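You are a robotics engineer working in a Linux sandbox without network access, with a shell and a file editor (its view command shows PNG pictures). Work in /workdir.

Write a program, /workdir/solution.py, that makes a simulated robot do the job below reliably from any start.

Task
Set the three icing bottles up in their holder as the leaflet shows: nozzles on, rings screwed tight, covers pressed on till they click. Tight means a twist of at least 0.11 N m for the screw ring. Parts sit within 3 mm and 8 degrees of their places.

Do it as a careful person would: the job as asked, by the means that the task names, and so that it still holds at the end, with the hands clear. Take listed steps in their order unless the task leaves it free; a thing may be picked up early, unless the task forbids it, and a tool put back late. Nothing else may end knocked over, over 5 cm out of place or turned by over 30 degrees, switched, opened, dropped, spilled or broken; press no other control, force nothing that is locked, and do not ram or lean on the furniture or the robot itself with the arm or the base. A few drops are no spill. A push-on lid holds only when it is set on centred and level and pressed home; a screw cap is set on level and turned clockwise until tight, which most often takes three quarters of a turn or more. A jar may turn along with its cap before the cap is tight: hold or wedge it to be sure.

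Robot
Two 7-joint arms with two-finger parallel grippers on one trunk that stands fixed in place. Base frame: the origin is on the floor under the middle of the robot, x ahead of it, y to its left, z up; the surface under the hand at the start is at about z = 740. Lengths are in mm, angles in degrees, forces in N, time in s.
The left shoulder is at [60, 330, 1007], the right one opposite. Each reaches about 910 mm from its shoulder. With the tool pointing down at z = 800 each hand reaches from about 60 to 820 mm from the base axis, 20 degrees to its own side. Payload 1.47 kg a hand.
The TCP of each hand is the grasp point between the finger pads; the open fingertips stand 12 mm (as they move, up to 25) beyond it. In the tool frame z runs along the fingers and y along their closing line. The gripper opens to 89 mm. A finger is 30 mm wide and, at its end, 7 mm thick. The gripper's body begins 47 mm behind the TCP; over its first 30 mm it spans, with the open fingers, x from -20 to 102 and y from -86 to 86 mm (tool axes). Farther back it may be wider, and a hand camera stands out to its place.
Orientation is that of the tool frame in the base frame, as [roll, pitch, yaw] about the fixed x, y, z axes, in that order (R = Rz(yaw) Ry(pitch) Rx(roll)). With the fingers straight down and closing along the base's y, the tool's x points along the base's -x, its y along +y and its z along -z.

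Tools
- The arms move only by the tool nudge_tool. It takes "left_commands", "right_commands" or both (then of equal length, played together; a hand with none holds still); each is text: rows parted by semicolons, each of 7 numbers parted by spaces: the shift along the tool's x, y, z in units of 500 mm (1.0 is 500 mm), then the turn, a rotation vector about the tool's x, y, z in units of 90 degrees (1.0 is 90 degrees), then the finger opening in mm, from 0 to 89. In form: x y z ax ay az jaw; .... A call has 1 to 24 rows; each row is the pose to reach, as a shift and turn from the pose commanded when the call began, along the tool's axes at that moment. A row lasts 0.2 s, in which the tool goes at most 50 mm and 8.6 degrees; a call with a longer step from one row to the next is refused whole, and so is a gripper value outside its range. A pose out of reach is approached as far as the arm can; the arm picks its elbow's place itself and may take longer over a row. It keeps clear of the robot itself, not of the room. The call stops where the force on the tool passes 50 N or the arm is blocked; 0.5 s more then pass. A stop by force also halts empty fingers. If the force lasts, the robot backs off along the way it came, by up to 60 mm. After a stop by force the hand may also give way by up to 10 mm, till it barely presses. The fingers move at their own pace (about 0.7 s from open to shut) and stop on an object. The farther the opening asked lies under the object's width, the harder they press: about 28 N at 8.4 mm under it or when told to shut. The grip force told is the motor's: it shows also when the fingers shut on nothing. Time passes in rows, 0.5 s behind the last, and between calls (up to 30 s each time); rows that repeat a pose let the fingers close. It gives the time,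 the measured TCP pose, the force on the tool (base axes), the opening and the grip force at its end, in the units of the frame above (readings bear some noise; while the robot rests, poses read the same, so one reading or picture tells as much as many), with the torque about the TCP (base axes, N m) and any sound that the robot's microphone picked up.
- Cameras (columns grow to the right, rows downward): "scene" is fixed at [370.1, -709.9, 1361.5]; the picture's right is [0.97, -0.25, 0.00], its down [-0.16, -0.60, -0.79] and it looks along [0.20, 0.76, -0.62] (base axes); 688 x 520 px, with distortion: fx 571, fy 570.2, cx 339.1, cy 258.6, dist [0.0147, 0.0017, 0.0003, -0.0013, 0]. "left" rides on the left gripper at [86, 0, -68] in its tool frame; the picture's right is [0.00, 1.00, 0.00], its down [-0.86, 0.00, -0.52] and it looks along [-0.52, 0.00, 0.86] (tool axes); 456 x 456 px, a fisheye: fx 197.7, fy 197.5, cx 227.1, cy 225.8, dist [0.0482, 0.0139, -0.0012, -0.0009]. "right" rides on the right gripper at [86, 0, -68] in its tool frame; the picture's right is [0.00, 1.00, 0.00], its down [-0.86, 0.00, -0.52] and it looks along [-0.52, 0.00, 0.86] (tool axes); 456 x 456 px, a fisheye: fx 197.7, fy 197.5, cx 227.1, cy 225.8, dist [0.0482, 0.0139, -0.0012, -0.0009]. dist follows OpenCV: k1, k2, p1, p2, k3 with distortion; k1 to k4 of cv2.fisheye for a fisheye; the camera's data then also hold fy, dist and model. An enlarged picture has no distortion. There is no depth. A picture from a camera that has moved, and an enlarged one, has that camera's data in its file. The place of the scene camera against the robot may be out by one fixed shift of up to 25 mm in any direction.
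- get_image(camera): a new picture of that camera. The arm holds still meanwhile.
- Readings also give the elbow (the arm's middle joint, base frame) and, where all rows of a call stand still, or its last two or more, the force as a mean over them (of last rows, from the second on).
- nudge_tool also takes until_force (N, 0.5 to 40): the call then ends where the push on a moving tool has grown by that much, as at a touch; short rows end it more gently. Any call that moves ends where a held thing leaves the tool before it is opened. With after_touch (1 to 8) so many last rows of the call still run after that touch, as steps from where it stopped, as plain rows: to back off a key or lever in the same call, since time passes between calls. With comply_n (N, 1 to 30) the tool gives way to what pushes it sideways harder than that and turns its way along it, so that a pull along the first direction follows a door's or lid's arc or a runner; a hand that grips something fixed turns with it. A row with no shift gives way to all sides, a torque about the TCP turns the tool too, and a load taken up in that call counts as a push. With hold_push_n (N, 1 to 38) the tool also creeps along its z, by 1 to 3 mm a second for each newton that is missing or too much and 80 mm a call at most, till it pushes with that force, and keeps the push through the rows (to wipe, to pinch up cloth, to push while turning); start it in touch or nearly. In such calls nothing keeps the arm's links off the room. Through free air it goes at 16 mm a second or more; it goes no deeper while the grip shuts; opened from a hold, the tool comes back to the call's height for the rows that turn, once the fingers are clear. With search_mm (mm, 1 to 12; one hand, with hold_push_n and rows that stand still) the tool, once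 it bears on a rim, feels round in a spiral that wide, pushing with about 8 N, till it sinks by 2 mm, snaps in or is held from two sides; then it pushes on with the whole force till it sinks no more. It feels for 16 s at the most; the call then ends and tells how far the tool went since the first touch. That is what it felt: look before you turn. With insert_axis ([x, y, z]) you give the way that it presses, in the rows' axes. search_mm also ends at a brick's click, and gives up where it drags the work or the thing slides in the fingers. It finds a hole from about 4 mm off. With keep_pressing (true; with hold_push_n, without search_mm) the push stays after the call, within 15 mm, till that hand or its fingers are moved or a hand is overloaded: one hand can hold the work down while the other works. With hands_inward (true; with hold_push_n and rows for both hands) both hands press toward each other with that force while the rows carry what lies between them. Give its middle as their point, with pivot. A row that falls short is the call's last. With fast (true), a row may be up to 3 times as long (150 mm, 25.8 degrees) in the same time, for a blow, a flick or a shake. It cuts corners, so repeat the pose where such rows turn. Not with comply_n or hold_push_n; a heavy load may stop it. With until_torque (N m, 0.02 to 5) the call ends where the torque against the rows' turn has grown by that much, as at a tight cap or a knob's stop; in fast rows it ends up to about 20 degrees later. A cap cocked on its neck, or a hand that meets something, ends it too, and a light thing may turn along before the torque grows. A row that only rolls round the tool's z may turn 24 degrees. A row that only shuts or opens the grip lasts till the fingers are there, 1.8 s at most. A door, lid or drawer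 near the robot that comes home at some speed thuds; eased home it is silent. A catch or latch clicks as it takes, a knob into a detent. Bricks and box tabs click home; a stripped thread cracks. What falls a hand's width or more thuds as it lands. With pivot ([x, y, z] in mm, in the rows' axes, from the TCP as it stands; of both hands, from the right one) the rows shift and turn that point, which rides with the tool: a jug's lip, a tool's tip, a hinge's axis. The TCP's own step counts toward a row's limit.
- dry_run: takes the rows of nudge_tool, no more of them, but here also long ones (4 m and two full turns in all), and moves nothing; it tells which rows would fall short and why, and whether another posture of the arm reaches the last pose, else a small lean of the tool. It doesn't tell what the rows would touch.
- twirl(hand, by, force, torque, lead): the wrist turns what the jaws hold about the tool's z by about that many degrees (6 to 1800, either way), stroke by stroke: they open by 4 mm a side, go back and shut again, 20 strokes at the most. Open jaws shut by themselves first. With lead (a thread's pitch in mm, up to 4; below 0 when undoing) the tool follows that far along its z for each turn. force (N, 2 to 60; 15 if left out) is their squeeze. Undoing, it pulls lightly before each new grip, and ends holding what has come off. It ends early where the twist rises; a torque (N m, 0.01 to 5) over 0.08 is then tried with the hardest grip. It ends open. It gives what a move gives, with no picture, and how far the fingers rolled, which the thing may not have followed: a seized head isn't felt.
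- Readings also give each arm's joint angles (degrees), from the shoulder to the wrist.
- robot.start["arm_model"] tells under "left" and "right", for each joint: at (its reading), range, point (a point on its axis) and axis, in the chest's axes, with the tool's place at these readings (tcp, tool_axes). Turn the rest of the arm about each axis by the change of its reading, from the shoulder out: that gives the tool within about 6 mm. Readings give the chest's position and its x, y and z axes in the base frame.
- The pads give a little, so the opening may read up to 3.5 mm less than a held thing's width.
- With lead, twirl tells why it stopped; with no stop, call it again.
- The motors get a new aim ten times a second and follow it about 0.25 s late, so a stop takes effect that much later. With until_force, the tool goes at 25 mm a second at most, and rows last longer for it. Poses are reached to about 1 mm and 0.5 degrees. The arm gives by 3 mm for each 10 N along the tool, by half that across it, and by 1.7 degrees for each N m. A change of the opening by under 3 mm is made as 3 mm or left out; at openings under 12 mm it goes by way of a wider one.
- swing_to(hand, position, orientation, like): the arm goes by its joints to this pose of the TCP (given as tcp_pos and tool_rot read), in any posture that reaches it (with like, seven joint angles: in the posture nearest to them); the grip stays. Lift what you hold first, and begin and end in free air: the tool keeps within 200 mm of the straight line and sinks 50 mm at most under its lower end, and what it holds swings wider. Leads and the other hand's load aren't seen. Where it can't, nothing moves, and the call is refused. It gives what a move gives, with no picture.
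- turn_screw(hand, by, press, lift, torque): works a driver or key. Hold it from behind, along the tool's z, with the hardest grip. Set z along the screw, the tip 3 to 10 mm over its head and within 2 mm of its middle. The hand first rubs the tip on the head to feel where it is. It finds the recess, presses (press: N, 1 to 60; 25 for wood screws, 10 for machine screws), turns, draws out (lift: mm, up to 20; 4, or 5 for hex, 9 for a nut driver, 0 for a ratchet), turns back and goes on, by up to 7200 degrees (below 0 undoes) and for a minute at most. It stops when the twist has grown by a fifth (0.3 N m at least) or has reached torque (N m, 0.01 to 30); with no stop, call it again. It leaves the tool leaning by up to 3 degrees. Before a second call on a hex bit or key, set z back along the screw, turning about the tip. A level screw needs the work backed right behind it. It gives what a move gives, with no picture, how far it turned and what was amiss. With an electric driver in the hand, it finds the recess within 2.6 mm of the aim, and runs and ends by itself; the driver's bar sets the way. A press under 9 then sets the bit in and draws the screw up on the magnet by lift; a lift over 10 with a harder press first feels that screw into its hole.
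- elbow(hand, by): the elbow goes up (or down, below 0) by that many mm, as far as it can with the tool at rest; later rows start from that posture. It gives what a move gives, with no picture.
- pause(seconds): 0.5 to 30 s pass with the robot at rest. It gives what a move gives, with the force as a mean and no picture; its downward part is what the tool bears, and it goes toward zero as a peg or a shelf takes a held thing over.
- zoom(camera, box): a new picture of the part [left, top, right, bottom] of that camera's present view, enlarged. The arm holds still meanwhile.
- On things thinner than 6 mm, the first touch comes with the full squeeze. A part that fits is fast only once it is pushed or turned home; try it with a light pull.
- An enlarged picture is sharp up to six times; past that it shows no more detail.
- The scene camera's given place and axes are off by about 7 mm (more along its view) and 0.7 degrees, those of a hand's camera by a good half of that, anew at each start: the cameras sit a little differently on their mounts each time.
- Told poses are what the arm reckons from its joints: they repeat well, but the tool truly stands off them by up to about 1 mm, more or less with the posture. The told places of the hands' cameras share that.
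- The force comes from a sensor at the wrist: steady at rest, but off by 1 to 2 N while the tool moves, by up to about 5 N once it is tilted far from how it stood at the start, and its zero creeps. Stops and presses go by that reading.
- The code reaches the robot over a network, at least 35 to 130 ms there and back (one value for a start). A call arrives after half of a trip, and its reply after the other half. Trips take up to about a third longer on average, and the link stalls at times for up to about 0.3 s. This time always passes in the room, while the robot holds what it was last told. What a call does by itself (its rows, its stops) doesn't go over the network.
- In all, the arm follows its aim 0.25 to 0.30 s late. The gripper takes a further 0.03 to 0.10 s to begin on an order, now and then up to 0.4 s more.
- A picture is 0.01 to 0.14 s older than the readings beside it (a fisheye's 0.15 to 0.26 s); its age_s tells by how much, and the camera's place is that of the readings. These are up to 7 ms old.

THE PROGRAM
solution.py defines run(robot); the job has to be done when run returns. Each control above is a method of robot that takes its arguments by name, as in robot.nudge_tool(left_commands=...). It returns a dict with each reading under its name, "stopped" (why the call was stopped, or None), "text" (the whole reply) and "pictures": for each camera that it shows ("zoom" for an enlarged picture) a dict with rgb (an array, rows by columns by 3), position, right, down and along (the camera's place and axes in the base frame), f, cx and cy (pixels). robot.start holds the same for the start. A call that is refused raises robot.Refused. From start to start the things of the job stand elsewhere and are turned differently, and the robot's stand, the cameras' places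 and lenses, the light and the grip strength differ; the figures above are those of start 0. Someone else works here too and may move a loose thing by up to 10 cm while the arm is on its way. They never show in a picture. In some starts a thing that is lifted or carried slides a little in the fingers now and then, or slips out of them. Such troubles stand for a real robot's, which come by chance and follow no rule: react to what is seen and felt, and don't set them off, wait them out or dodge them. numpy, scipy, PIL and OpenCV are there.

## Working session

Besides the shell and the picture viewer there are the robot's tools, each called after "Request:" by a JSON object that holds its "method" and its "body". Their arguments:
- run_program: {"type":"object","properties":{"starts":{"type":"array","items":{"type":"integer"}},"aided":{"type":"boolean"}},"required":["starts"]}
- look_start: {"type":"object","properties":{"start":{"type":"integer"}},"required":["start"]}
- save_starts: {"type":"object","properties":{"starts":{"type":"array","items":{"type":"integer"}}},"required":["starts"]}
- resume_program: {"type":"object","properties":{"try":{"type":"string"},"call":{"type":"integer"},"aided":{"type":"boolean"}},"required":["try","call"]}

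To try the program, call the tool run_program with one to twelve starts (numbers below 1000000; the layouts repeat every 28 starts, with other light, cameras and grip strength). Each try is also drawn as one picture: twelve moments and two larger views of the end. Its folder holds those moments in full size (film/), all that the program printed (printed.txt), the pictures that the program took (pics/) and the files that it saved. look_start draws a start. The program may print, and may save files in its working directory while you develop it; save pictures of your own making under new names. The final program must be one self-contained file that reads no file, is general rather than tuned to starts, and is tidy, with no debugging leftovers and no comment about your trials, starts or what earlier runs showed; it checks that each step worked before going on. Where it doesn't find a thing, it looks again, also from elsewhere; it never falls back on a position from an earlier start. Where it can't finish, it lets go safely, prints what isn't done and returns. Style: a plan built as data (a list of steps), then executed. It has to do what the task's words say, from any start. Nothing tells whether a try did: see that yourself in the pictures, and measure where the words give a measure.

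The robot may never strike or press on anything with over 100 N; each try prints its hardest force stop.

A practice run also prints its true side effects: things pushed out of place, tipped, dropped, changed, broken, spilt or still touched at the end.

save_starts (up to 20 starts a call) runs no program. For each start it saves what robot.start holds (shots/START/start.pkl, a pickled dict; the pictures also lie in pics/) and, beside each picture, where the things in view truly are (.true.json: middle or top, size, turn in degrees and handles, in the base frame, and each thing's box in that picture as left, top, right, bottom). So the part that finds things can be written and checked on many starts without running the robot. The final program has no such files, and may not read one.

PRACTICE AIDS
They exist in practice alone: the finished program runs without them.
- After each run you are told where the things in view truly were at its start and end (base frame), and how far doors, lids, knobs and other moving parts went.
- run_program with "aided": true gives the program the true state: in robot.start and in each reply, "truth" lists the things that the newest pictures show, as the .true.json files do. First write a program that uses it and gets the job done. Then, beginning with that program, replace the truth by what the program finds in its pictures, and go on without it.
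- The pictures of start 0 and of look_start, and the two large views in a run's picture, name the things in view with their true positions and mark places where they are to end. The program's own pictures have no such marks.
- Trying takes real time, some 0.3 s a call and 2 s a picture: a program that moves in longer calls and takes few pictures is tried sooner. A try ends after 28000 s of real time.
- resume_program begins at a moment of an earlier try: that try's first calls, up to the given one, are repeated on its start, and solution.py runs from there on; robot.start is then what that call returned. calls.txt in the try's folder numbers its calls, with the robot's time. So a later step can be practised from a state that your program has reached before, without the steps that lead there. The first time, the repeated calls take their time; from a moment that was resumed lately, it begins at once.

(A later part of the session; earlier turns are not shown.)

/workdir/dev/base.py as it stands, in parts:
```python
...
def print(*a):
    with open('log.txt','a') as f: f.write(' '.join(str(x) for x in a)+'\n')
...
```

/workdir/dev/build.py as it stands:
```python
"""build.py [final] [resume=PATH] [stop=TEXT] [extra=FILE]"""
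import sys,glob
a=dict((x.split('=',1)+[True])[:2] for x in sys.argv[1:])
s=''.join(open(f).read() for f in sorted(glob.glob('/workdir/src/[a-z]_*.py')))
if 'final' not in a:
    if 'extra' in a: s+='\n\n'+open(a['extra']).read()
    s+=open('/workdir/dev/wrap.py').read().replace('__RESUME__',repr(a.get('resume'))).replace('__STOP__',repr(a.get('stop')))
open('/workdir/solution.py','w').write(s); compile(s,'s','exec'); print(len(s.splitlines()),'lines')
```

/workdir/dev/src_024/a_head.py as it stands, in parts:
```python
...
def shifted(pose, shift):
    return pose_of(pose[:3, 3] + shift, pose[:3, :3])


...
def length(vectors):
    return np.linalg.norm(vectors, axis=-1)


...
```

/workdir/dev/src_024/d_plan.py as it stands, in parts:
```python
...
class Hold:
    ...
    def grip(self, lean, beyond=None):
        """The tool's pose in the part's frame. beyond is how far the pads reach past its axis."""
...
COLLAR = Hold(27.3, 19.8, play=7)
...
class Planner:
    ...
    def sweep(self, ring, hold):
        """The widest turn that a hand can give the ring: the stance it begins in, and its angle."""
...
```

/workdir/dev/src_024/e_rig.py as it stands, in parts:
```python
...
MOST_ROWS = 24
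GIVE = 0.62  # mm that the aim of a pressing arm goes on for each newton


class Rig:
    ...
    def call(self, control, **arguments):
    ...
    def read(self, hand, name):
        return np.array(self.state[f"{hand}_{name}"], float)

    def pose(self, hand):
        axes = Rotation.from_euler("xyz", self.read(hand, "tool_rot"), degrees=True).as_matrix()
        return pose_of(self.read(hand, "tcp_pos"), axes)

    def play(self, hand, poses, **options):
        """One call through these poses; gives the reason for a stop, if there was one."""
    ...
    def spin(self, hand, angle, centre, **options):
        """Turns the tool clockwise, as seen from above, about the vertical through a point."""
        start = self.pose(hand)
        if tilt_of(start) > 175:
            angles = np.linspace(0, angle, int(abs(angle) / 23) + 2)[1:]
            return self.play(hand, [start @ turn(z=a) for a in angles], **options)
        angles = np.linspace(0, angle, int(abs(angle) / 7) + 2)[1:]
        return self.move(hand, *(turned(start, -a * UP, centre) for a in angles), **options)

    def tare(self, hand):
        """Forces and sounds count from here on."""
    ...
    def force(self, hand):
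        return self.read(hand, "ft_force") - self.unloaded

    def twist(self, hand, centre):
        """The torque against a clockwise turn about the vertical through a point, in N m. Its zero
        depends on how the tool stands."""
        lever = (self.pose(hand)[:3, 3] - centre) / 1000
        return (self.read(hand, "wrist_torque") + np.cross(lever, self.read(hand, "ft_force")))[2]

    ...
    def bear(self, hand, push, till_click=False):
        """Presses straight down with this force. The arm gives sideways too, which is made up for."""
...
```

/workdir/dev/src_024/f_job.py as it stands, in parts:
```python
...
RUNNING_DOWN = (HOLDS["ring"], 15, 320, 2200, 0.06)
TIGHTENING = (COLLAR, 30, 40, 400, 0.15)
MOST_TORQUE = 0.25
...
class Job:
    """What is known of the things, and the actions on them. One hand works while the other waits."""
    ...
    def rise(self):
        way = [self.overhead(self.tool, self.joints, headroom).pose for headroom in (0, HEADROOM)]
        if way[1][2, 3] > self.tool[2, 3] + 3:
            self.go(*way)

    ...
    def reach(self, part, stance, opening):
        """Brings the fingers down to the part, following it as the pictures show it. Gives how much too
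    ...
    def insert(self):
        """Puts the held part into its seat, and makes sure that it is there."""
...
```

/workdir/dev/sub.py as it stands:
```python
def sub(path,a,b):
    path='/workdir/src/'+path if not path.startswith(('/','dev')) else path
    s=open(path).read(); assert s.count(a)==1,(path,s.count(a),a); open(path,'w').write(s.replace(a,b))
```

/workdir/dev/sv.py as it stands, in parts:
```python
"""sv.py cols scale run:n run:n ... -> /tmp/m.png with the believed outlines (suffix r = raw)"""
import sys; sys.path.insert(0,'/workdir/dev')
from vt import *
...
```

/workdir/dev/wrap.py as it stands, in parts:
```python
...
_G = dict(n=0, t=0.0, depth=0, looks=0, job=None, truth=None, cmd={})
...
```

```bash
cd /workdir && python3 dev/rep.py 027 | cut -c1-220 | grep -v weak; cat /tmp/p4a.txt /tmp/p4b.txt | grep -c . ; cat /tmp/p4a.txt /tmp/p4b.txt | grep "FAIL\|LOOP\|>\|\[[0-9]*,[0-9]*\]\|Error" | cut -c1-220; pgrep -f p4.py
```

```text
##### 027_start87 END calls=494 sim=738 real=1470
 gaps 0.2 -2.1 -0.5 -0.7 0.1 -0.7 1.5 0.7 0.6 -0.4 -0.0 4.3 | costs 4 3 5 5 8 8 8 10 8 5 19 11 11 | Fside 10
 twist <0/310> .02 .00 .02 .00 .09 <0/310> .18 || <0/310> .00 .01 .01 - .11 <0/320> .11 .19 || <0/320> .02 .01 .01 - .07 <0/320> .19
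   #102 TROUBLE mount(star nozzle):  refind(star nozzle) the star nozzle is not where it was 0.11
   #453 mount(green cover) #453 697.4 nudge l n=2 d=[0.0, 0.0, -0.0] a=[-0.0, 0.0, 0.0] j=0 {'hold_push_n': 8, 'search_mm': 4} p= [573.0, -127.2, 866.3] [172.7, -85.1, 21.7] F= 
##### 027_start89 END calls=518 sim=801 real=1502
 gaps -0.6 0.0 -0.3 -0.6 -0.1 -0.6 3.1 1.0 0.9 0.3 -0.1 0.4 -0.1 -0.5 | costs 3 5 3 5 10 6 5 6 6 6 11 5* 11 14* 11 | Fside 7
 twist <0/310> .03 .02 .01 - .10 <0/320> .19 || <0/310> .02 .02 .02 .01 .11 <0/320> .23 || <0/320> .02 .01 .01 .02 .08 <0/320> .16
   #120 TROUBLE mount(grass nozzle):  refind(grass nozzle) the grass nozzle is not where it was 0.05
   #188 mount(red ring) #188 280.1 nudge r n=2 d=[0.0, 0.0, 0.0] a=[-0.0, 0.0, -0.0] j=0 {'hold_push_n': 8, 'search_mm': 4} p= [415.4, 80.3, 861.0] [179.5, -0.9, 106.2] F= [-
   #312 screw(blue ring) STOP stopped in row 2 (right hand): the torque grew by the amount asked; the commanded pose is  
##### 027_start91 END calls=471 sim=720 real=1372
 gaps 0.7 -0.5 -0.1 -0.0 0.8 0.9 1.2 1.4 0.8 -0.3 -0.9 0.5 | costs 3 5 5 6 9 7 7 6 7 9 10 11 11 | Fside 7
 twist <0/310> .02 .01 .01 .01 .09 <0/310> .23 || <0/320> .03 .01 .03 .01 .10 <0/320> .24 || <0/310> .01 .01 .02 .03 .15 <0/310> .19
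   #90 mount(round nozzle) refit_held() sup=0.35 moved=[-0.6, 0.3, 0.1] tool=[-0.4, -0.4, -0.1] turn=[-0.2, -0.4, -0.0] err=[1.2, -0.1, -0.3] ttilt=1
   #198 screw(red ring) STOP stopped in row 2 (left hand): the torque grew by the amount asked; the commanded pose is n 
   #204 TROUBLE mount(blue ring):  refind(blue ring) the blue ring is not where it was 0.6
   #304 screw(blue ring) STOP stopped in row 2 (left hand): the torque grew by the amount asked; the commanded pose is n 
##### 027_start92 END calls=485 sim=704 real=1364
 gaps -0.1 0.0 -0.1 0.2 0.0 0.4 0.8 0.3 -0.3 -0.3 -2.0 -0.9 | costs 5 8 5 9 8 5 7 24 6 11 11 11 | Fside 9
 twist <0/310> .01 .03 .02 .02 .10 <0/310> .16 || <0/320> .01 .02 .01 .02 .06 <0/320> .24 || <0/310> .02 .01 .02 .03 .09 <0/310> .14 .22
   #110 mount(star nozzle) refit_held() sup=0.23 moved=[0.1, 0.4, 0.1] tool=[0.3, -0.1, -0.1] turn=[-0.1, 0.2, 0.0] err=[0.2, 1.0, -0.6] ttilt=0
   #291 screw(blue ring) STOP stopped in row 2 (right hand): the torque grew by the amount asked; the commanded pose is  
##### 027_start93 END calls=438 sim=669 real=1290
 gaps 0.3 0.0 0.2 -0.7 1.2 0.5 1.3 1.0 2.5 -0.7 -1.2 -0.7 | costs 7 7 4 5 6 6 6 5 5 11 16 11 | Fside 8
 twist <0/320> - .03 .01 .01 .07 <0/320> .20 || <0/310> .01 .01 .02 .00 .09 <0/310> .28 || <0/320> .01 .02 .01 .02 .11 <0/320> .28
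   #292 mount(green ring) #292 461.1 nudge r n=2 d=[0.0, 0.0, 0.0] a=[-0.0, 0.0, -0.0] j=0 {'hold_push_n': 8, 'search_mm': 4} p= [400.8, 82.0, 860.8] [-180.0, -0.9, 0.8] F= [-0
   #344 screw(green ring) STOP stopped in row 2 (right hand): the torque grew by the amount asked; the commanded pose is  
##### 027_start94 END calls=490 sim=746 real=1419
 gaps 0.1 -1.5 -0.5 -0.2 1.3 0.4 1.2 1.0 0.6 -0.3 5.0 -0.5 0.2 | costs 7 5 5 8 6 9 6 9 13 10 12 16* 10 | Fside 6
 twist <0/320> .02 .01 .01 .00 .11 <0/320> .18 || <0/310> .02 .02 .02 .01 .07 <0/310> .23 || <0/310> .03 .03 .02 .01 .07 <0/310> .20
   #410 mount(blue cover) #410 637.8 nudge l n=2 d=[-0.0, 0.0, 0.0] a=[-0.0, 0.0, 0.0] j=0 {'hold_push_n': 8, 'search_mm': 4} p= [642.6, -29.6, 866.2] [179.1, -83.9, 16.2] F= [
##### 027_start95 END calls=467 sim=747 real=1408
 gaps 0.2 0.9 0.5 -0.7 0.8 -0.6 2.0 1.1 2.8 0.5 0.0 -0.0 | costs 7 4 4 7 6 7 11 9 7 11 10 10 | Fside 6
 twist <0/320> .00 .01 .02 .02 .07 <0/320> .19 || <0/310> .00 .02 .02 .02 .10 <0/310> .20 || <0/310> .03 - .02 .05 .09 <0/310> .23
   #303 mount(green ring) #303 511.2 nudge r n=2 d=[-0.0, -0.0, 0.0] a=[-0.0, -0.0, 0.0] j=0 {'hold_push_n': 8, 'search_mm': 4} p= [650.1, -64.7, 861.6] [179.7, 0.4, 75.4] F= [
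##### 027_start96 END calls=478 sim=705 real=1350
 gaps -0.5 -0.1 -0.2 -0.3 -0.1 -0.3 0.2 1.3 0.5 -0.6 -1.4 0.0 | costs 4 3 6 5 5 6 5 8 7 14 12 12 | Fside 8
 twist <0/320> .02 .02 .01 .01 .08 <0/320> .21 || <0/320> .00 .01 .02 .02 .13 <0/320> .19 || <0/320> .03 .02 .03 .03 .09 <0/320> .17
##### 027_start97 END calls=482 sim=793 real=1458
 gaps 0.2 0.2 -0.8 -0.0 -0.2 -0.4 3.7 1.3 1.4 1.1 0.6 0.8 -0.4 2.8 | costs 3 3 4 9 5 7 6 7 5 15* 10 12 16 | Fside 9
 twist <0/320> .01 .01 .02 .02 .10 <0/320> .19 || <0/320> .01 .02 .01 .04 .11 <0/320> .17 || <0/310> .03 .02 .02 .01 .12 <0/310> .18
   #90 mount(round nozzle) refit_held() sup=0.32 moved=[2.1, 0.1, 2.1] tool=[1.6, -0.2, -2.1] turn=[-0.1, 1.6, 0.0] err=[2.6, 0.4, 0.3] ttilt=0
   #145 mount(red ring) #145 231.8 nudge r n=2 d=[0.0, 0.0, 0.0] a=[-0.0, 0.0, 0.0] j=0 {'hold_push_n': 8, 'search_mm': 4} p= [620.4, 22.5, 861.7] [179.6, -1.5, 60.5] F= [0.1
   #440 mount(green cover) #440 747.5 nudge r n=2 d=[0.0, -0.0, 0.0] a=[-0.0, -0.0, -0.0] j=0 {'hold_push_n': 8, 'search_mm': 4} p= [604.5, 194.1, 861.7] [-4.2, -83.8, -175.8] F
##### 027_start98 END calls=521 sim=798 real=1509
 gaps 0.7 0.1 -0.2 -0.3 0.3 1.1 0.8 2.7 0.5 -0.7 -0.7 -0.6 0.5 -0.5 | costs 6 4 5 5 5 6 6 6 6 11 7* 11 21* 10 | Fside 8
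 twist <0/320> .02 .03 .00 .02 .09 <0/320> .12 .21 || <0/310> .03 .02 .02 .02 .10 <0/310> .24 || <0/310> .02 .02 .04 .02 .11 <0/310> .16
   #234 mount(blue ring) #234 357.5 nudge l n=2 d=[0.0, 0.0, 0.0] a=[-0.0, 0.0, 0.0] j=0 {'hold_push_n': 8, 'search_mm': 4} p= [651.6, 52.0, 858.7] [179.7, -0.4, -75.4] F= [-5
##### 027_start99 END calls=466 sim=690 real=1296
 gaps -0.7 -0.4 -0.5 -0.5 -0.8 0.1 0.6 0.9 0.4 -2.2 -1.6 0.5 | costs 5 3 5 5 11 7 7 6 7 10 12 12 | Fside 7
 twist <0/310> .02 .03 .02 .02 .09 <0/310> .20 || <0/310> .02 .00 .00 .03 .10 <0/310> .22 || <0/320> .02 .01 .02 - .09 <0/320> .19
   #279 screw(blue ring) STOP stopped in row 2 (left hand): the torque grew by the amount asked; the commanded pose is n 
   #354 screw(green ring) high by 1.6
   #360 screw(green ring) STOP stopped in row 2 (right hand): the torque grew by the amount asked; the commanded pose is  
   #420 mount(green cover) refit_held() sup=0.56 moved=[-0.4, 0.1, 1.4] tool=[-2.2, 0.2, 4.1] turn=[0.1, 13.9, -0.6] err=[4.0, -0.2, -0.1] ttilt=13
##### 027_start100 END calls=478 sim=682 real=1275
 gaps -0.6 0.4 0.7 0.1 1.0 -0.6 1.1 0.5 1.0 0.1 0.1 -1.2 | costs 5 4 9 8 7 5 25 8 13 10 13 11 | Fside 6
 twist <0/310> .02 .01 .01 .00 .11 <0/310> .15 || <0/310> .02 .00 .02 .02 .08 <0/310> .20 || <0/310> .02 .00 .02 .02 .09 <0/310> .15
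120
2 [653. -39.] 79 bR3 bR4 bR6 rR5 sR5 gL6 rL10 rR7 rR9 cR22 cR13 c>L16 42s
31 [674.  90.] -78 bL3 bL6 bL6 rL5 sL5 gL9 rL5 rL6 rL7[25,100][25,100] cL16 cR13 cL10[25,100] 20s
45 [599. 158.] -176 bL6 bL4 bR4 rL6 sL7 gL5 rR11 rL6 rL5 cR12 cL10 c>L16 36s
50 [752.  79.] 85 bR7 bL7 bL6 rL8 sL8 gL7 rR9[25,90][35,100] rL9[25,100][25,100] rL8[25,100][25,100] cR14[35,100] cR14[35,100] cR13[25,100] 26s
53 [ 694. -201.] 38 bR6 bR4 bR6 rR5 sR6 gR8 rR5 rR6 rR8[25,100][25,100] cR9 cR12 cR11[25,100] 24s
64 [667.  79.] -87 bL3 bL6 bR5 rL7 sL5 gL7 rL6 rR17 rL8 cR12 c>L19*R11 cL10 60s
82 [672.  82.] 87 bR6 bL4 bL3 rL6 sL6 gL5 rL8 rL8 rL6 cL11 cL15 c>L22*R10 81s
83 [639. -63.] -92 bL4 bR5 bR3 rR10 sR6 gR5 rL9 rR6 rR8 c>L12 cR22 cL10 53s
90 [676. -39.] -109 bL5 bR5 bR7 r>R8 sR6 gR8 rL7[25,100][25,100] rR8 rR5 cR10[25,100] cR20 cR10 46s
96 [702.  79.] -169 bL9 bL5 bR8 rR13 sL7 gR8 rL9[25,100][35,100] rL7 rL6 cL12[35,100] cL12 cL17 19s
99 [618.   7.] -139 bL6 bL4 bR3 rL10 sL5 gR9 rR9 rL6 rL9 cR13 c>>L27 cR11 84s
100 [674. 105.] -80 bL7 bL4 bL6 rL5 sL6 gR8 rL7 rL13 rR8 cR11 cR12 cL11[25,100] 25s
115 [637.  77.] 0 bL3 bL5 bR8 rL5 sL5 gL7 rL8 rR11 rL8[25,100][25,100] cR10 cL12 cL28[25,100] 16s
```

```bash
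cd /workdir && cat > dev/undo.py <<'EOF'
def run(robot):
    job = Job(robot)
    def tr(part):
        key = {"bottle": "icing bottle", "ring": "screw ring"}[part.kind]
        th = [t for t in (_G["truth"] or []) if key in t["name"] and length(np.array(t["centre"]) - part.middle) < 15]
        return (th[0]["yaw"], th[0]["centre"][2]) if th else (np.nan, np.nan)
    for colour in ("red", "green"):
        bottle, _, ring, _ = job.stacks[colour]
        stance, angle = job.planner.sweep(ring, COLLAR)
        job.reach(ring, stance, COLLAR.opening)
        job.rig.spin(job.hand, 110, ring.middle)
        job.rig.grip(job.hand, 0)
        zero = np.mean([job.rig.twist(job.hand, ring.middle) for _ in range(3) if job.rig.call("pause", seconds=0.5)])
        job.rig.bear(job.hand, 30)
        rel0 = tr(ring)[0] - tr(bottle)[0]
        for step, n in ((-4, 22), (4, 28)):
            out = []
            for i in range(n):
                job.rig.spin(job.hand, step, ring.middle)
                rel = (tr(ring)[0] - tr(bottle)[0] - rel0 + 180) % 360 - 180
                out.append(f"{rel:.0f}:{job.rig.twist(job.hand, ring.middle) - zero:.2f}" + ("^" if tr(ring)[1] > 836.5 else ""))
            print(colour, step, "F", round(job.rig.force(job.hand)[2]), " ".join(out))
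        job.rig.bear(job.hand, 0)
        job.rig.grip(job.hand, COLLAR.opening)
        job.rise()
EOF
grep -n "^== mount(red cover)" runs/027_start100/log.txt; N=$(grep "^== mount(red cover)" runs/027_start100/log.txt | head -1 | sed -E 's/.*call ([0-9]+).*/\1/'); python3 dev/build.py resume=/workdir/runs/027_start100/state0$N.pkl extra=dev/undo.py; echo $N
```

```text
627:== mount(red cover) [call 375, t=551]
1902 lines
375
```

Request:
{"method": "resume_program", "body": {"try": "027_start100", "call": 375, "aided": true}}

```text
start 100: the program ran to its end; ended at 683 s after 139 calls; force stops 0; side effects: none; picture: runs/028_start100/film.png
truly, at the start (base frame, mm): bottle holder middle [673.0, -74.0, 755.0], turned -93.0 degrees; icing bottle middle [655.0, 117.0, 791.0], turned 73.0 degrees; round nozzle middle [425.0, 164.0, 758.0], turned 82.0 degrees; icing bottle middle [557.0, -8.0, 791.0], turned 131.0 degrees; star nozzle middle [640.0, -238.0, 759.0], turned -103.0 degrees; icing bottle middle [740.0, 158.0, 791.0], turned 173.0 degrees; grass nozzle middle [430.0, 118.0, 756.0], turned 78.0 degrees; screw ring middle [769.0, 6.0, 753.0], turned 15.0 degrees; nozzle cover middle [444.0, -162.0, 756.0], turned -166.0 degrees; screw ring middle [357.0, -221.0, 753.0], turned 102.0 degrees; nozzle cover middle [500.0, -294.0, 756.0], turned -148.0 degrees; screw ring middle [505.0, -156.0, 753.0], turned -178.0 degrees; nozzle cover middle [501.0, -95.0, 756.0], turned -87.0 degrees; folded blue t-shirt middle [588.0, 371.0, 771.0], turned -89.0 degrees; folded blue t-shirt middle [598.0, 375.0, 750.0], turned -91.0 degrees; stitch wheel middle [568.0, -428.0, 763.0], turned -90.0 degrees
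truly, at the end (base frame, mm): bottle holder middle [671.0, -74.0, 755.0], turned -94.0 degrees; icing bottle middle [676.0, 11.0, 797.0], turned -134.0 degrees; round nozzle middle [676.0, 11.0, 856.0], turned -153.0 degrees; icing bottle middle [671.0, -75.0, 797.0], turned -9.0 degrees; star nozzle middle [670.0, -75.0, 857.0], turned -167.0 degrees; icing bottle middle [666.0, -159.0, 797.0], turned -77.0 degrees; grass nozzle middle [665.0, -159.0, 854.0], turned -68.0 degrees; screw ring middle [676.0, 11.0, 836.0], turned -177.0 degrees; nozzle cover middle [442.0, -158.0, 756.0], turned 129.0 degrees; screw ring middle [671.0, -75.0, 837.0], turned -139.0 degrees; nozzle cover middle [500.0, -294.0, 756.0], turned -148.0 degrees; screw ring middle [666.0, -159.0, 836.0], turned 112.0 degrees; nozzle cover middle [501.0, -95.0, 756.0], turned -87.0 degrees; piping leaflet middle [915.0, -90.0, 873.0], turned -88.0 degrees; wavy wheel middle [658.0, -428.0, 763.0], turned -90.0 degrees; stitch wheel middle [748.0, -428.0, 763.0], turned -90.0 degrees
red -4 F 28 0:-0.14 3:-0.14 6:-0.15 10:-0.09 14:-0.08 18:-0.05 21:-0.04^ 25:-0.03^ 29:-0.03^ 33:-0.03^ 37:-0.02^ 41:-0.03^ 45:-0.04^ 49:-0.03^ 53:-0.03^ 57:-0.02^ 60:-0.03^ 64:-0.04^ 68:-0.04^ 72:-0.03^ 76:-0.02^ 80:-0.03^
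red 4 F 30 77:0.02^ 72:0.03^ 69:0.03^ 64:0.02^ 60:0.01^ 56:0.02^ 52:0.03^ 48:0.03^ 45:0.03^ 40:0.03^ 38:0.04^ 34:0.03^ 29:0.02^ 26:0.03^ 22:0.03^ 18:0.05 14:0.07 10:0.07 7:0.11 3:0.12 0:0.16 -2:0.15 -4:0.16 -6:0.20 -6:0.15 -6:0.19 -6:0.13 -6:0.14
green -4 F 27 3:-0.14 7:-0.11 10:-0.13 14:-0.09 18:-0.06 22:-0.04 25:-0.02^ 29:-0.00^ 33:-0.02^ 37:-0.02^ 41:-0.03^ 45:-0.03^ 49:-0.02^ 53:-0.02^ 57:-0.03^ 61:-0.03^ 64:-0.03^ 68:-0.03^ 72:-0.02^ 76:-0.00^ 80:-0.02^ 84:-0.02^
green 4 F 29 80:0.03^ 76:0.02^ 72:0.03^ 68:0.02^ 64:0.02^ 60:0.03^ 56:0.03^ 52:0.02^ 48:0.03^ 44:0.03^ 41:0.03^ 37:0.03^ 33:0.03^ 30:0.03^ 26:0.03^ 21:0.04 17:0.08 13:0.08 10:0.15 7:0.14 3:0.12 0:0.15 -4:0.15 -5:0.15 -5:0.15 -5:0.18 -5:0.19 -5:0.17
```

```bash
cd /workdir && cat > /tmp/st.py <<'EOF'
import re,glob,numpy as np,ast
rows=[]
for f in sorted(glob.glob('runs/02[1247]_start*/log.txt')):
    L=open(f).read().split('\n')
    for i,l in enumerate(L):
        if '-> stroke' in l and ',30' in l.replace(' ',''):
            j=i-1
            while 'until_torque' not in L[j]: j-=1
            while 'until_torque' in L[j-1]: j-=1
            k=j-1; ds=[]; blocked=False
            while True:
                m=re.search(r'd=(\[.*?\]).*p= (\[.*?\]) (\[.*?\]) F= (\[.*?\])',L[k])
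                d=np.array(ast.literal_eval(m[1]))
                if np.linalg.norm(d)<0.3: break
                blocked|='blocked' in L[k]
                ds.append((np.linalg.norm(d),ast.literal_eval(m[4])[2])); k-=1
            m=re.search(r'p= (\[.*?\]) (\[.*?\]) F= (\[.*?\])',L[j]); p,r,F=[ast.literal_eval(x) for x in m.groups()]
            rows.append((sum(d for d,_ in ds),len(ds),ds[0][1],F[2],np.hypot(*F[:2]),float(l.split()[-1]),abs(r[1]),p[0],blocked))
R=np.array(rows,float); print(len(R))
np.set_printoptions(precision=2,suppress=True,linewidth=200)
for n,c in zip('offset calls Fbefore Fafter side torque lean x blocked'.split(),R.T): print(n,np.percentile(c,[0,5,25,50,75,95,100]))
print(np.corrcoef(R[:,3],R[:,5])[0,1],np.corrcoef(R[:,4],R[:,5])[0,1])
print(R[R[:,0]>27])
EOF
python3 /tmp/st.py; grep -l blocked runs/0[12]*/log.txt
```

```text
155
offset [15.02 16.98 21.48 23.29 25.35 27.81 55.83]
calls [2.  2.  3.  3.  4.  4.3 8. ]
Fbefore [19.6  27.37 28.   28.5  29.1  29.93 31.1 ]
Fafter [ 0.    2.1  27.   27.9  28.7  29.63 31.3 ]
side [0.2  0.66 1.51 2.8  4.48 6.8  9.54]
torque [0.11 0.14 0.17 0.19 0.21 0.25 0.28]
lean [ 0.    0.    0.1   0.2   0.3   7.96 36.3 ]
x [320.   412.42 585.4  615.1  653.2  727.27 819.4 ]
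blocked [0. 0. 0. 0. 0. 0. 1.]
-0.4792141653062608 0.16356966406349316
[[ 27.96   4.    27.7   25.5    0.91   0.14  25.5  736.2    0.  ]
 [ 27.78   4.    27.3    1.6    1.7    0.25  25.1  737.2    0.  ]
 [ 31.65   5.    27.9    2.5    1.1    0.25  35.   817.8    0.  ]
 [ 27.1    4.    28.1    2.9    4.04   0.25  24.9  735.6    0.  ]
 [ 32.7    5.    27.3    2.3    2.51   0.25  34.9  819.4    0.  ]
 [ 27.41   5.    29.3   29.9    2.94   0.21   0.   665.3    0.  ]
 [ 27.15   4.    29.1   28.8    1.5    0.18   0.2  644.5    0.  ]
 [ 28.54   4.    28.1   25.7    1.02   0.16  25.3  735.9    0.  ]
 [ 55.83   8.    19.6   18.4    4.16   0.12  36.3  818.9    1.  ]
 [ 32.91   5.    28.    26.5    2.02   0.17  35.3  818.6    0.  ]
 [ 27.26   5.    29.4   29.1    1.14   0.18   0.2  595.5    0.  ]
 [ 27.59   5.    29.8   29.2    1.1    0.21   0.   649.1    0.  ]
 [ 27.36   4.    28.4   27.9    0.5    0.16   0.1  678.3    0.  ]
 [ 28.34   5.    28.6   29.     2.11   0.19   0.   663.1    0.  ]
 [ 27.89   4.    28.7   28.1    1.48   0.23   0.3  654.6    0.  ]
 [ 27.59   4.    27.7   28.3    1.3    0.18   0.   723.7    0.  ]]
runs/022_start82/log.txt
```

```bash
cd /workdir && cat > dev/undo.py <<'EOF'
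def run(robot):
    job = Job(robot)
    for colour in ("red", "green"):
        bottle, _, ring, _ = job.stacks[colour]
        stance, angle = job.planner.sweep(ring, COLLAR)
        job.reach(ring, stance, COLLAR.opening)
        job.rig.grip(job.hand, 0)
        out, total = [], 0
        for d in [10, 10] + [2.5] * 12:
            total += d
            stop = job.rig.play(job.hand, [shifted(job.tool, (*0.12 * job.rig.force(job.hand)[:2], -d))])
            out.append(f"{total}:{job.rig.force(job.hand)[2]:.0f}")
            if stop or job.rig.force(job.hand)[2] > 41: out.append(str(stop)); break
        print(colour, " ".join(out))
        job.rig.bear(job.hand, 0)
        job.rig.grip(job.hand, COLLAR.opening)
        job.rise()
EOF
python3 dev/build.py resume=/workdir/runs/027_start100/state0375.pkl extra=dev/undo.py
```

```text
1894 lines
```

Request:
{"method": "resume_program", "body": {"try": "027_start100", "call": 375, "aided": true}}

```text
start 100: the program ran to its end; ended at 600 s after 40 calls; force stops 0; side effects: none; picture: runs/029_start100/film.png
truly, at the start (base frame, mm): bottle holder middle [673.0, -74.0, 755.0], turned -93.0 degrees; icing bottle middle [655.0, 117.0, 791.0], turned 73.0 degrees; round nozzle middle [425.0, 164.0, 758.0], turned 82.0 degrees; icing bottle middle [557.0, -8.0, 791.0], turned 131.0 degrees; star nozzle middle [640.0, -238.0, 759.0], turned -103.0 degrees; icing bottle middle [740.0, 158.0, 791.0], turned 173.0 degrees; grass nozzle middle [430.0, 118.0, 756.0], turned 78.0 degrees; screw ring middle [769.0, 6.0, 753.0], turned 15.0 degrees; nozzle cover middle [444.0, -162.0, 756.0], turned -166.0 degrees; screw ring middle [357.0, -221.0, 753.0], turned 102.0 degrees; nozzle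 cover middle [500.0, -294.0, 756.0], turned -148.0 degrees; screw ring middle [505.0, -156.0, 753.0], turned -178.0 degrees; nozzle cover middle [501.0, -95.0, 756.0], turned -87.0 degrees; folded blue t-shirt middle [588.0, 371.0, 771.0], turned -89.0 degrees; folded blue t-shirt middle [598.0, 375.0, 750.0], turned -91.0 degrees; stitch wheel middle [568.0, -428.0, 763.0], turned -90.0 degrees
truly, at the end (base frame, mm): bottle holder middle [671.0, -74.0, 755.0], turned -94.0 degrees; icing bottle middle [678.0, 10.0, 797.0], turned -113.0 degrees; round nozzle middle [678.0, 10.0, 856.0], turned -132.0 degrees; icing bottle middle [670.0, -75.0, 797.0], turned -9.0 degrees; star nozzle middle [670.0, -75.0, 857.0], turned -167.0 degrees; icing bottle middle [665.0, -159.0, 797.0], turned -58.0 degrees; grass nozzle middle [665.0, -159.0, 854.0], turned -49.0 degrees; screw ring middle [678.0, 10.0, 837.0], turned -150.0 degrees; nozzle cover middle [442.0, -158.0, 756.0], turned 129.0 degrees; screw ring middle [670.0, -75.0, 837.0], turned -140.0 degrees; nozzle cover middle [500.0, -294.0, 756.0], turned -148.0 degrees; screw ring middle [665.0, -159.0, 837.0], turned 136.0 degrees; nozzle cover middle [501.0, -95.0, 756.0], turned -87.0 degrees; piping leaflet middle [915.0, -90.0, 873.0], turned -88.0 degrees; wavy wheel middle [658.0, -428.0, 763.0], turned -90.0 degrees; stitch wheel middle [748.0, -428.0, 763.0], turned -90.0 degrees
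red 10:12 20:24 22.5:27 25.0:29 27.5:32 30.0:34 32.5:36 35.0:39 37.5:41 40.0:4 stopped in row 1 (left hand): the arm was blocked; the commanded pose is now the measured one
green 10:15 20:28 22.5:31 25.0:33 27.5:35 30.0:38 32.5:41 None
```

```bash
cd /workdir && cat > /tmp/e2.py <<'EOF'
import sys; sys.path.insert(0,'/workdir/dev')
from sub import sub
sub('e_rig.py','''        start = self.pose(hand)
        for _ in range(8):
            force, sunk = self.force(hand), start[2, 3] - self.pose(hand)[2, 3]
            if abs(push - force[2]) < 2.5 or sunk > 7 or (not push and force[2] < 0) or (till_click and self.clicked):
                break
            deeper = np.clip(GIVE * (push - force[2]), -20, 10)
            self.play(hand, [shifted(start, (*0.12 * force[:2], -sunk - deeper))])
''','''        start, strain = self.pose(hand), 0.0
        for _ in range(8):
            force, sunk = self.force(hand), start[2, 3] - self.pose(hand)[2, 3]
            deeper = np.clip(GIVE * (push - force[2]), -20, min(10, MOST_STRAIN - strain))
            if abs(deeper) < 1.55 or sunk > 7 or (not push and force[2] < 0) or (till_click and self.clicked):
                break
            self.play(hand, [shifted(start, (*0.12 * force[:2], -sunk - deeper))])
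            strain += deeper
''')
sub('e_rig.py','''GIVE = 0.62  # mm that the aim of a pressing arm goes on for each newton
''','''GIVE = 0.62  # mm that the aim of a pressing arm goes on for each newton
MOST_STRAIN = 32.0  # mm that it may go on in all before the arm counts as blocked
''')
sub('f_job.py','TIGHTENING = (COLLAR, 30, 40, 400, 0.15)','TIGHTENING = (COLLAR, 37, 30, 450, 0.17)')
EOF
python3 /tmp/e2.py
grep -h "refit_held" runs/02[0-7]_start*/log.txt | sed -E 's/.*sup=([0-9.]+).*/\1/' | sort -n | head -30 | tr '\n' ' '; echo; grep -h "refit_held" runs/02[0-7]_start*/log.txt | wc -l; python3 dev/sv.py 2 1.3 027_start92:110 110r
```

```text
0.23 0.25 0.32 0.32 0.33 0.33 0.35 0.36 0.36 0.36 0.36 0.37 0.37 0.37 0.37 0.37 0.37 0.38 0.38 0.38 0.38 0.39 0.39 0.39 0.39 0.39 0.39 0.39 0.39 0.39 
756
```

View /tmp/m.png

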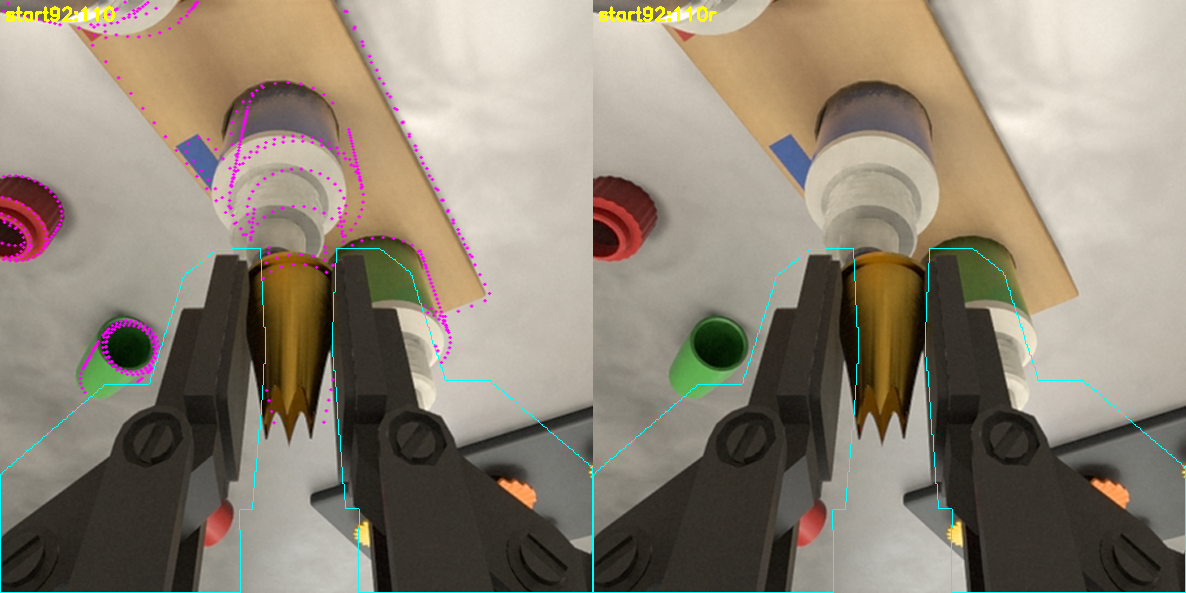

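```bash
cd /workdir && wc -l src/* && grep -n "refit_held" -n src/*.py
```

```text
   89 src/a_head.py
  243 src/b_shapes.py
  348 src/c_vision.py
   59 src/d_arm.py
  317 src/d_plan.py
  141 src/e_rig.py
  564 src/f_job.py
 1761 total
src/f_job.py:262:    def refit_held(self, view):
src/f_job.py:359:        self.refit_held(self.look(part))
src/f_job.py:376:            if not self.refit_held(view):
```

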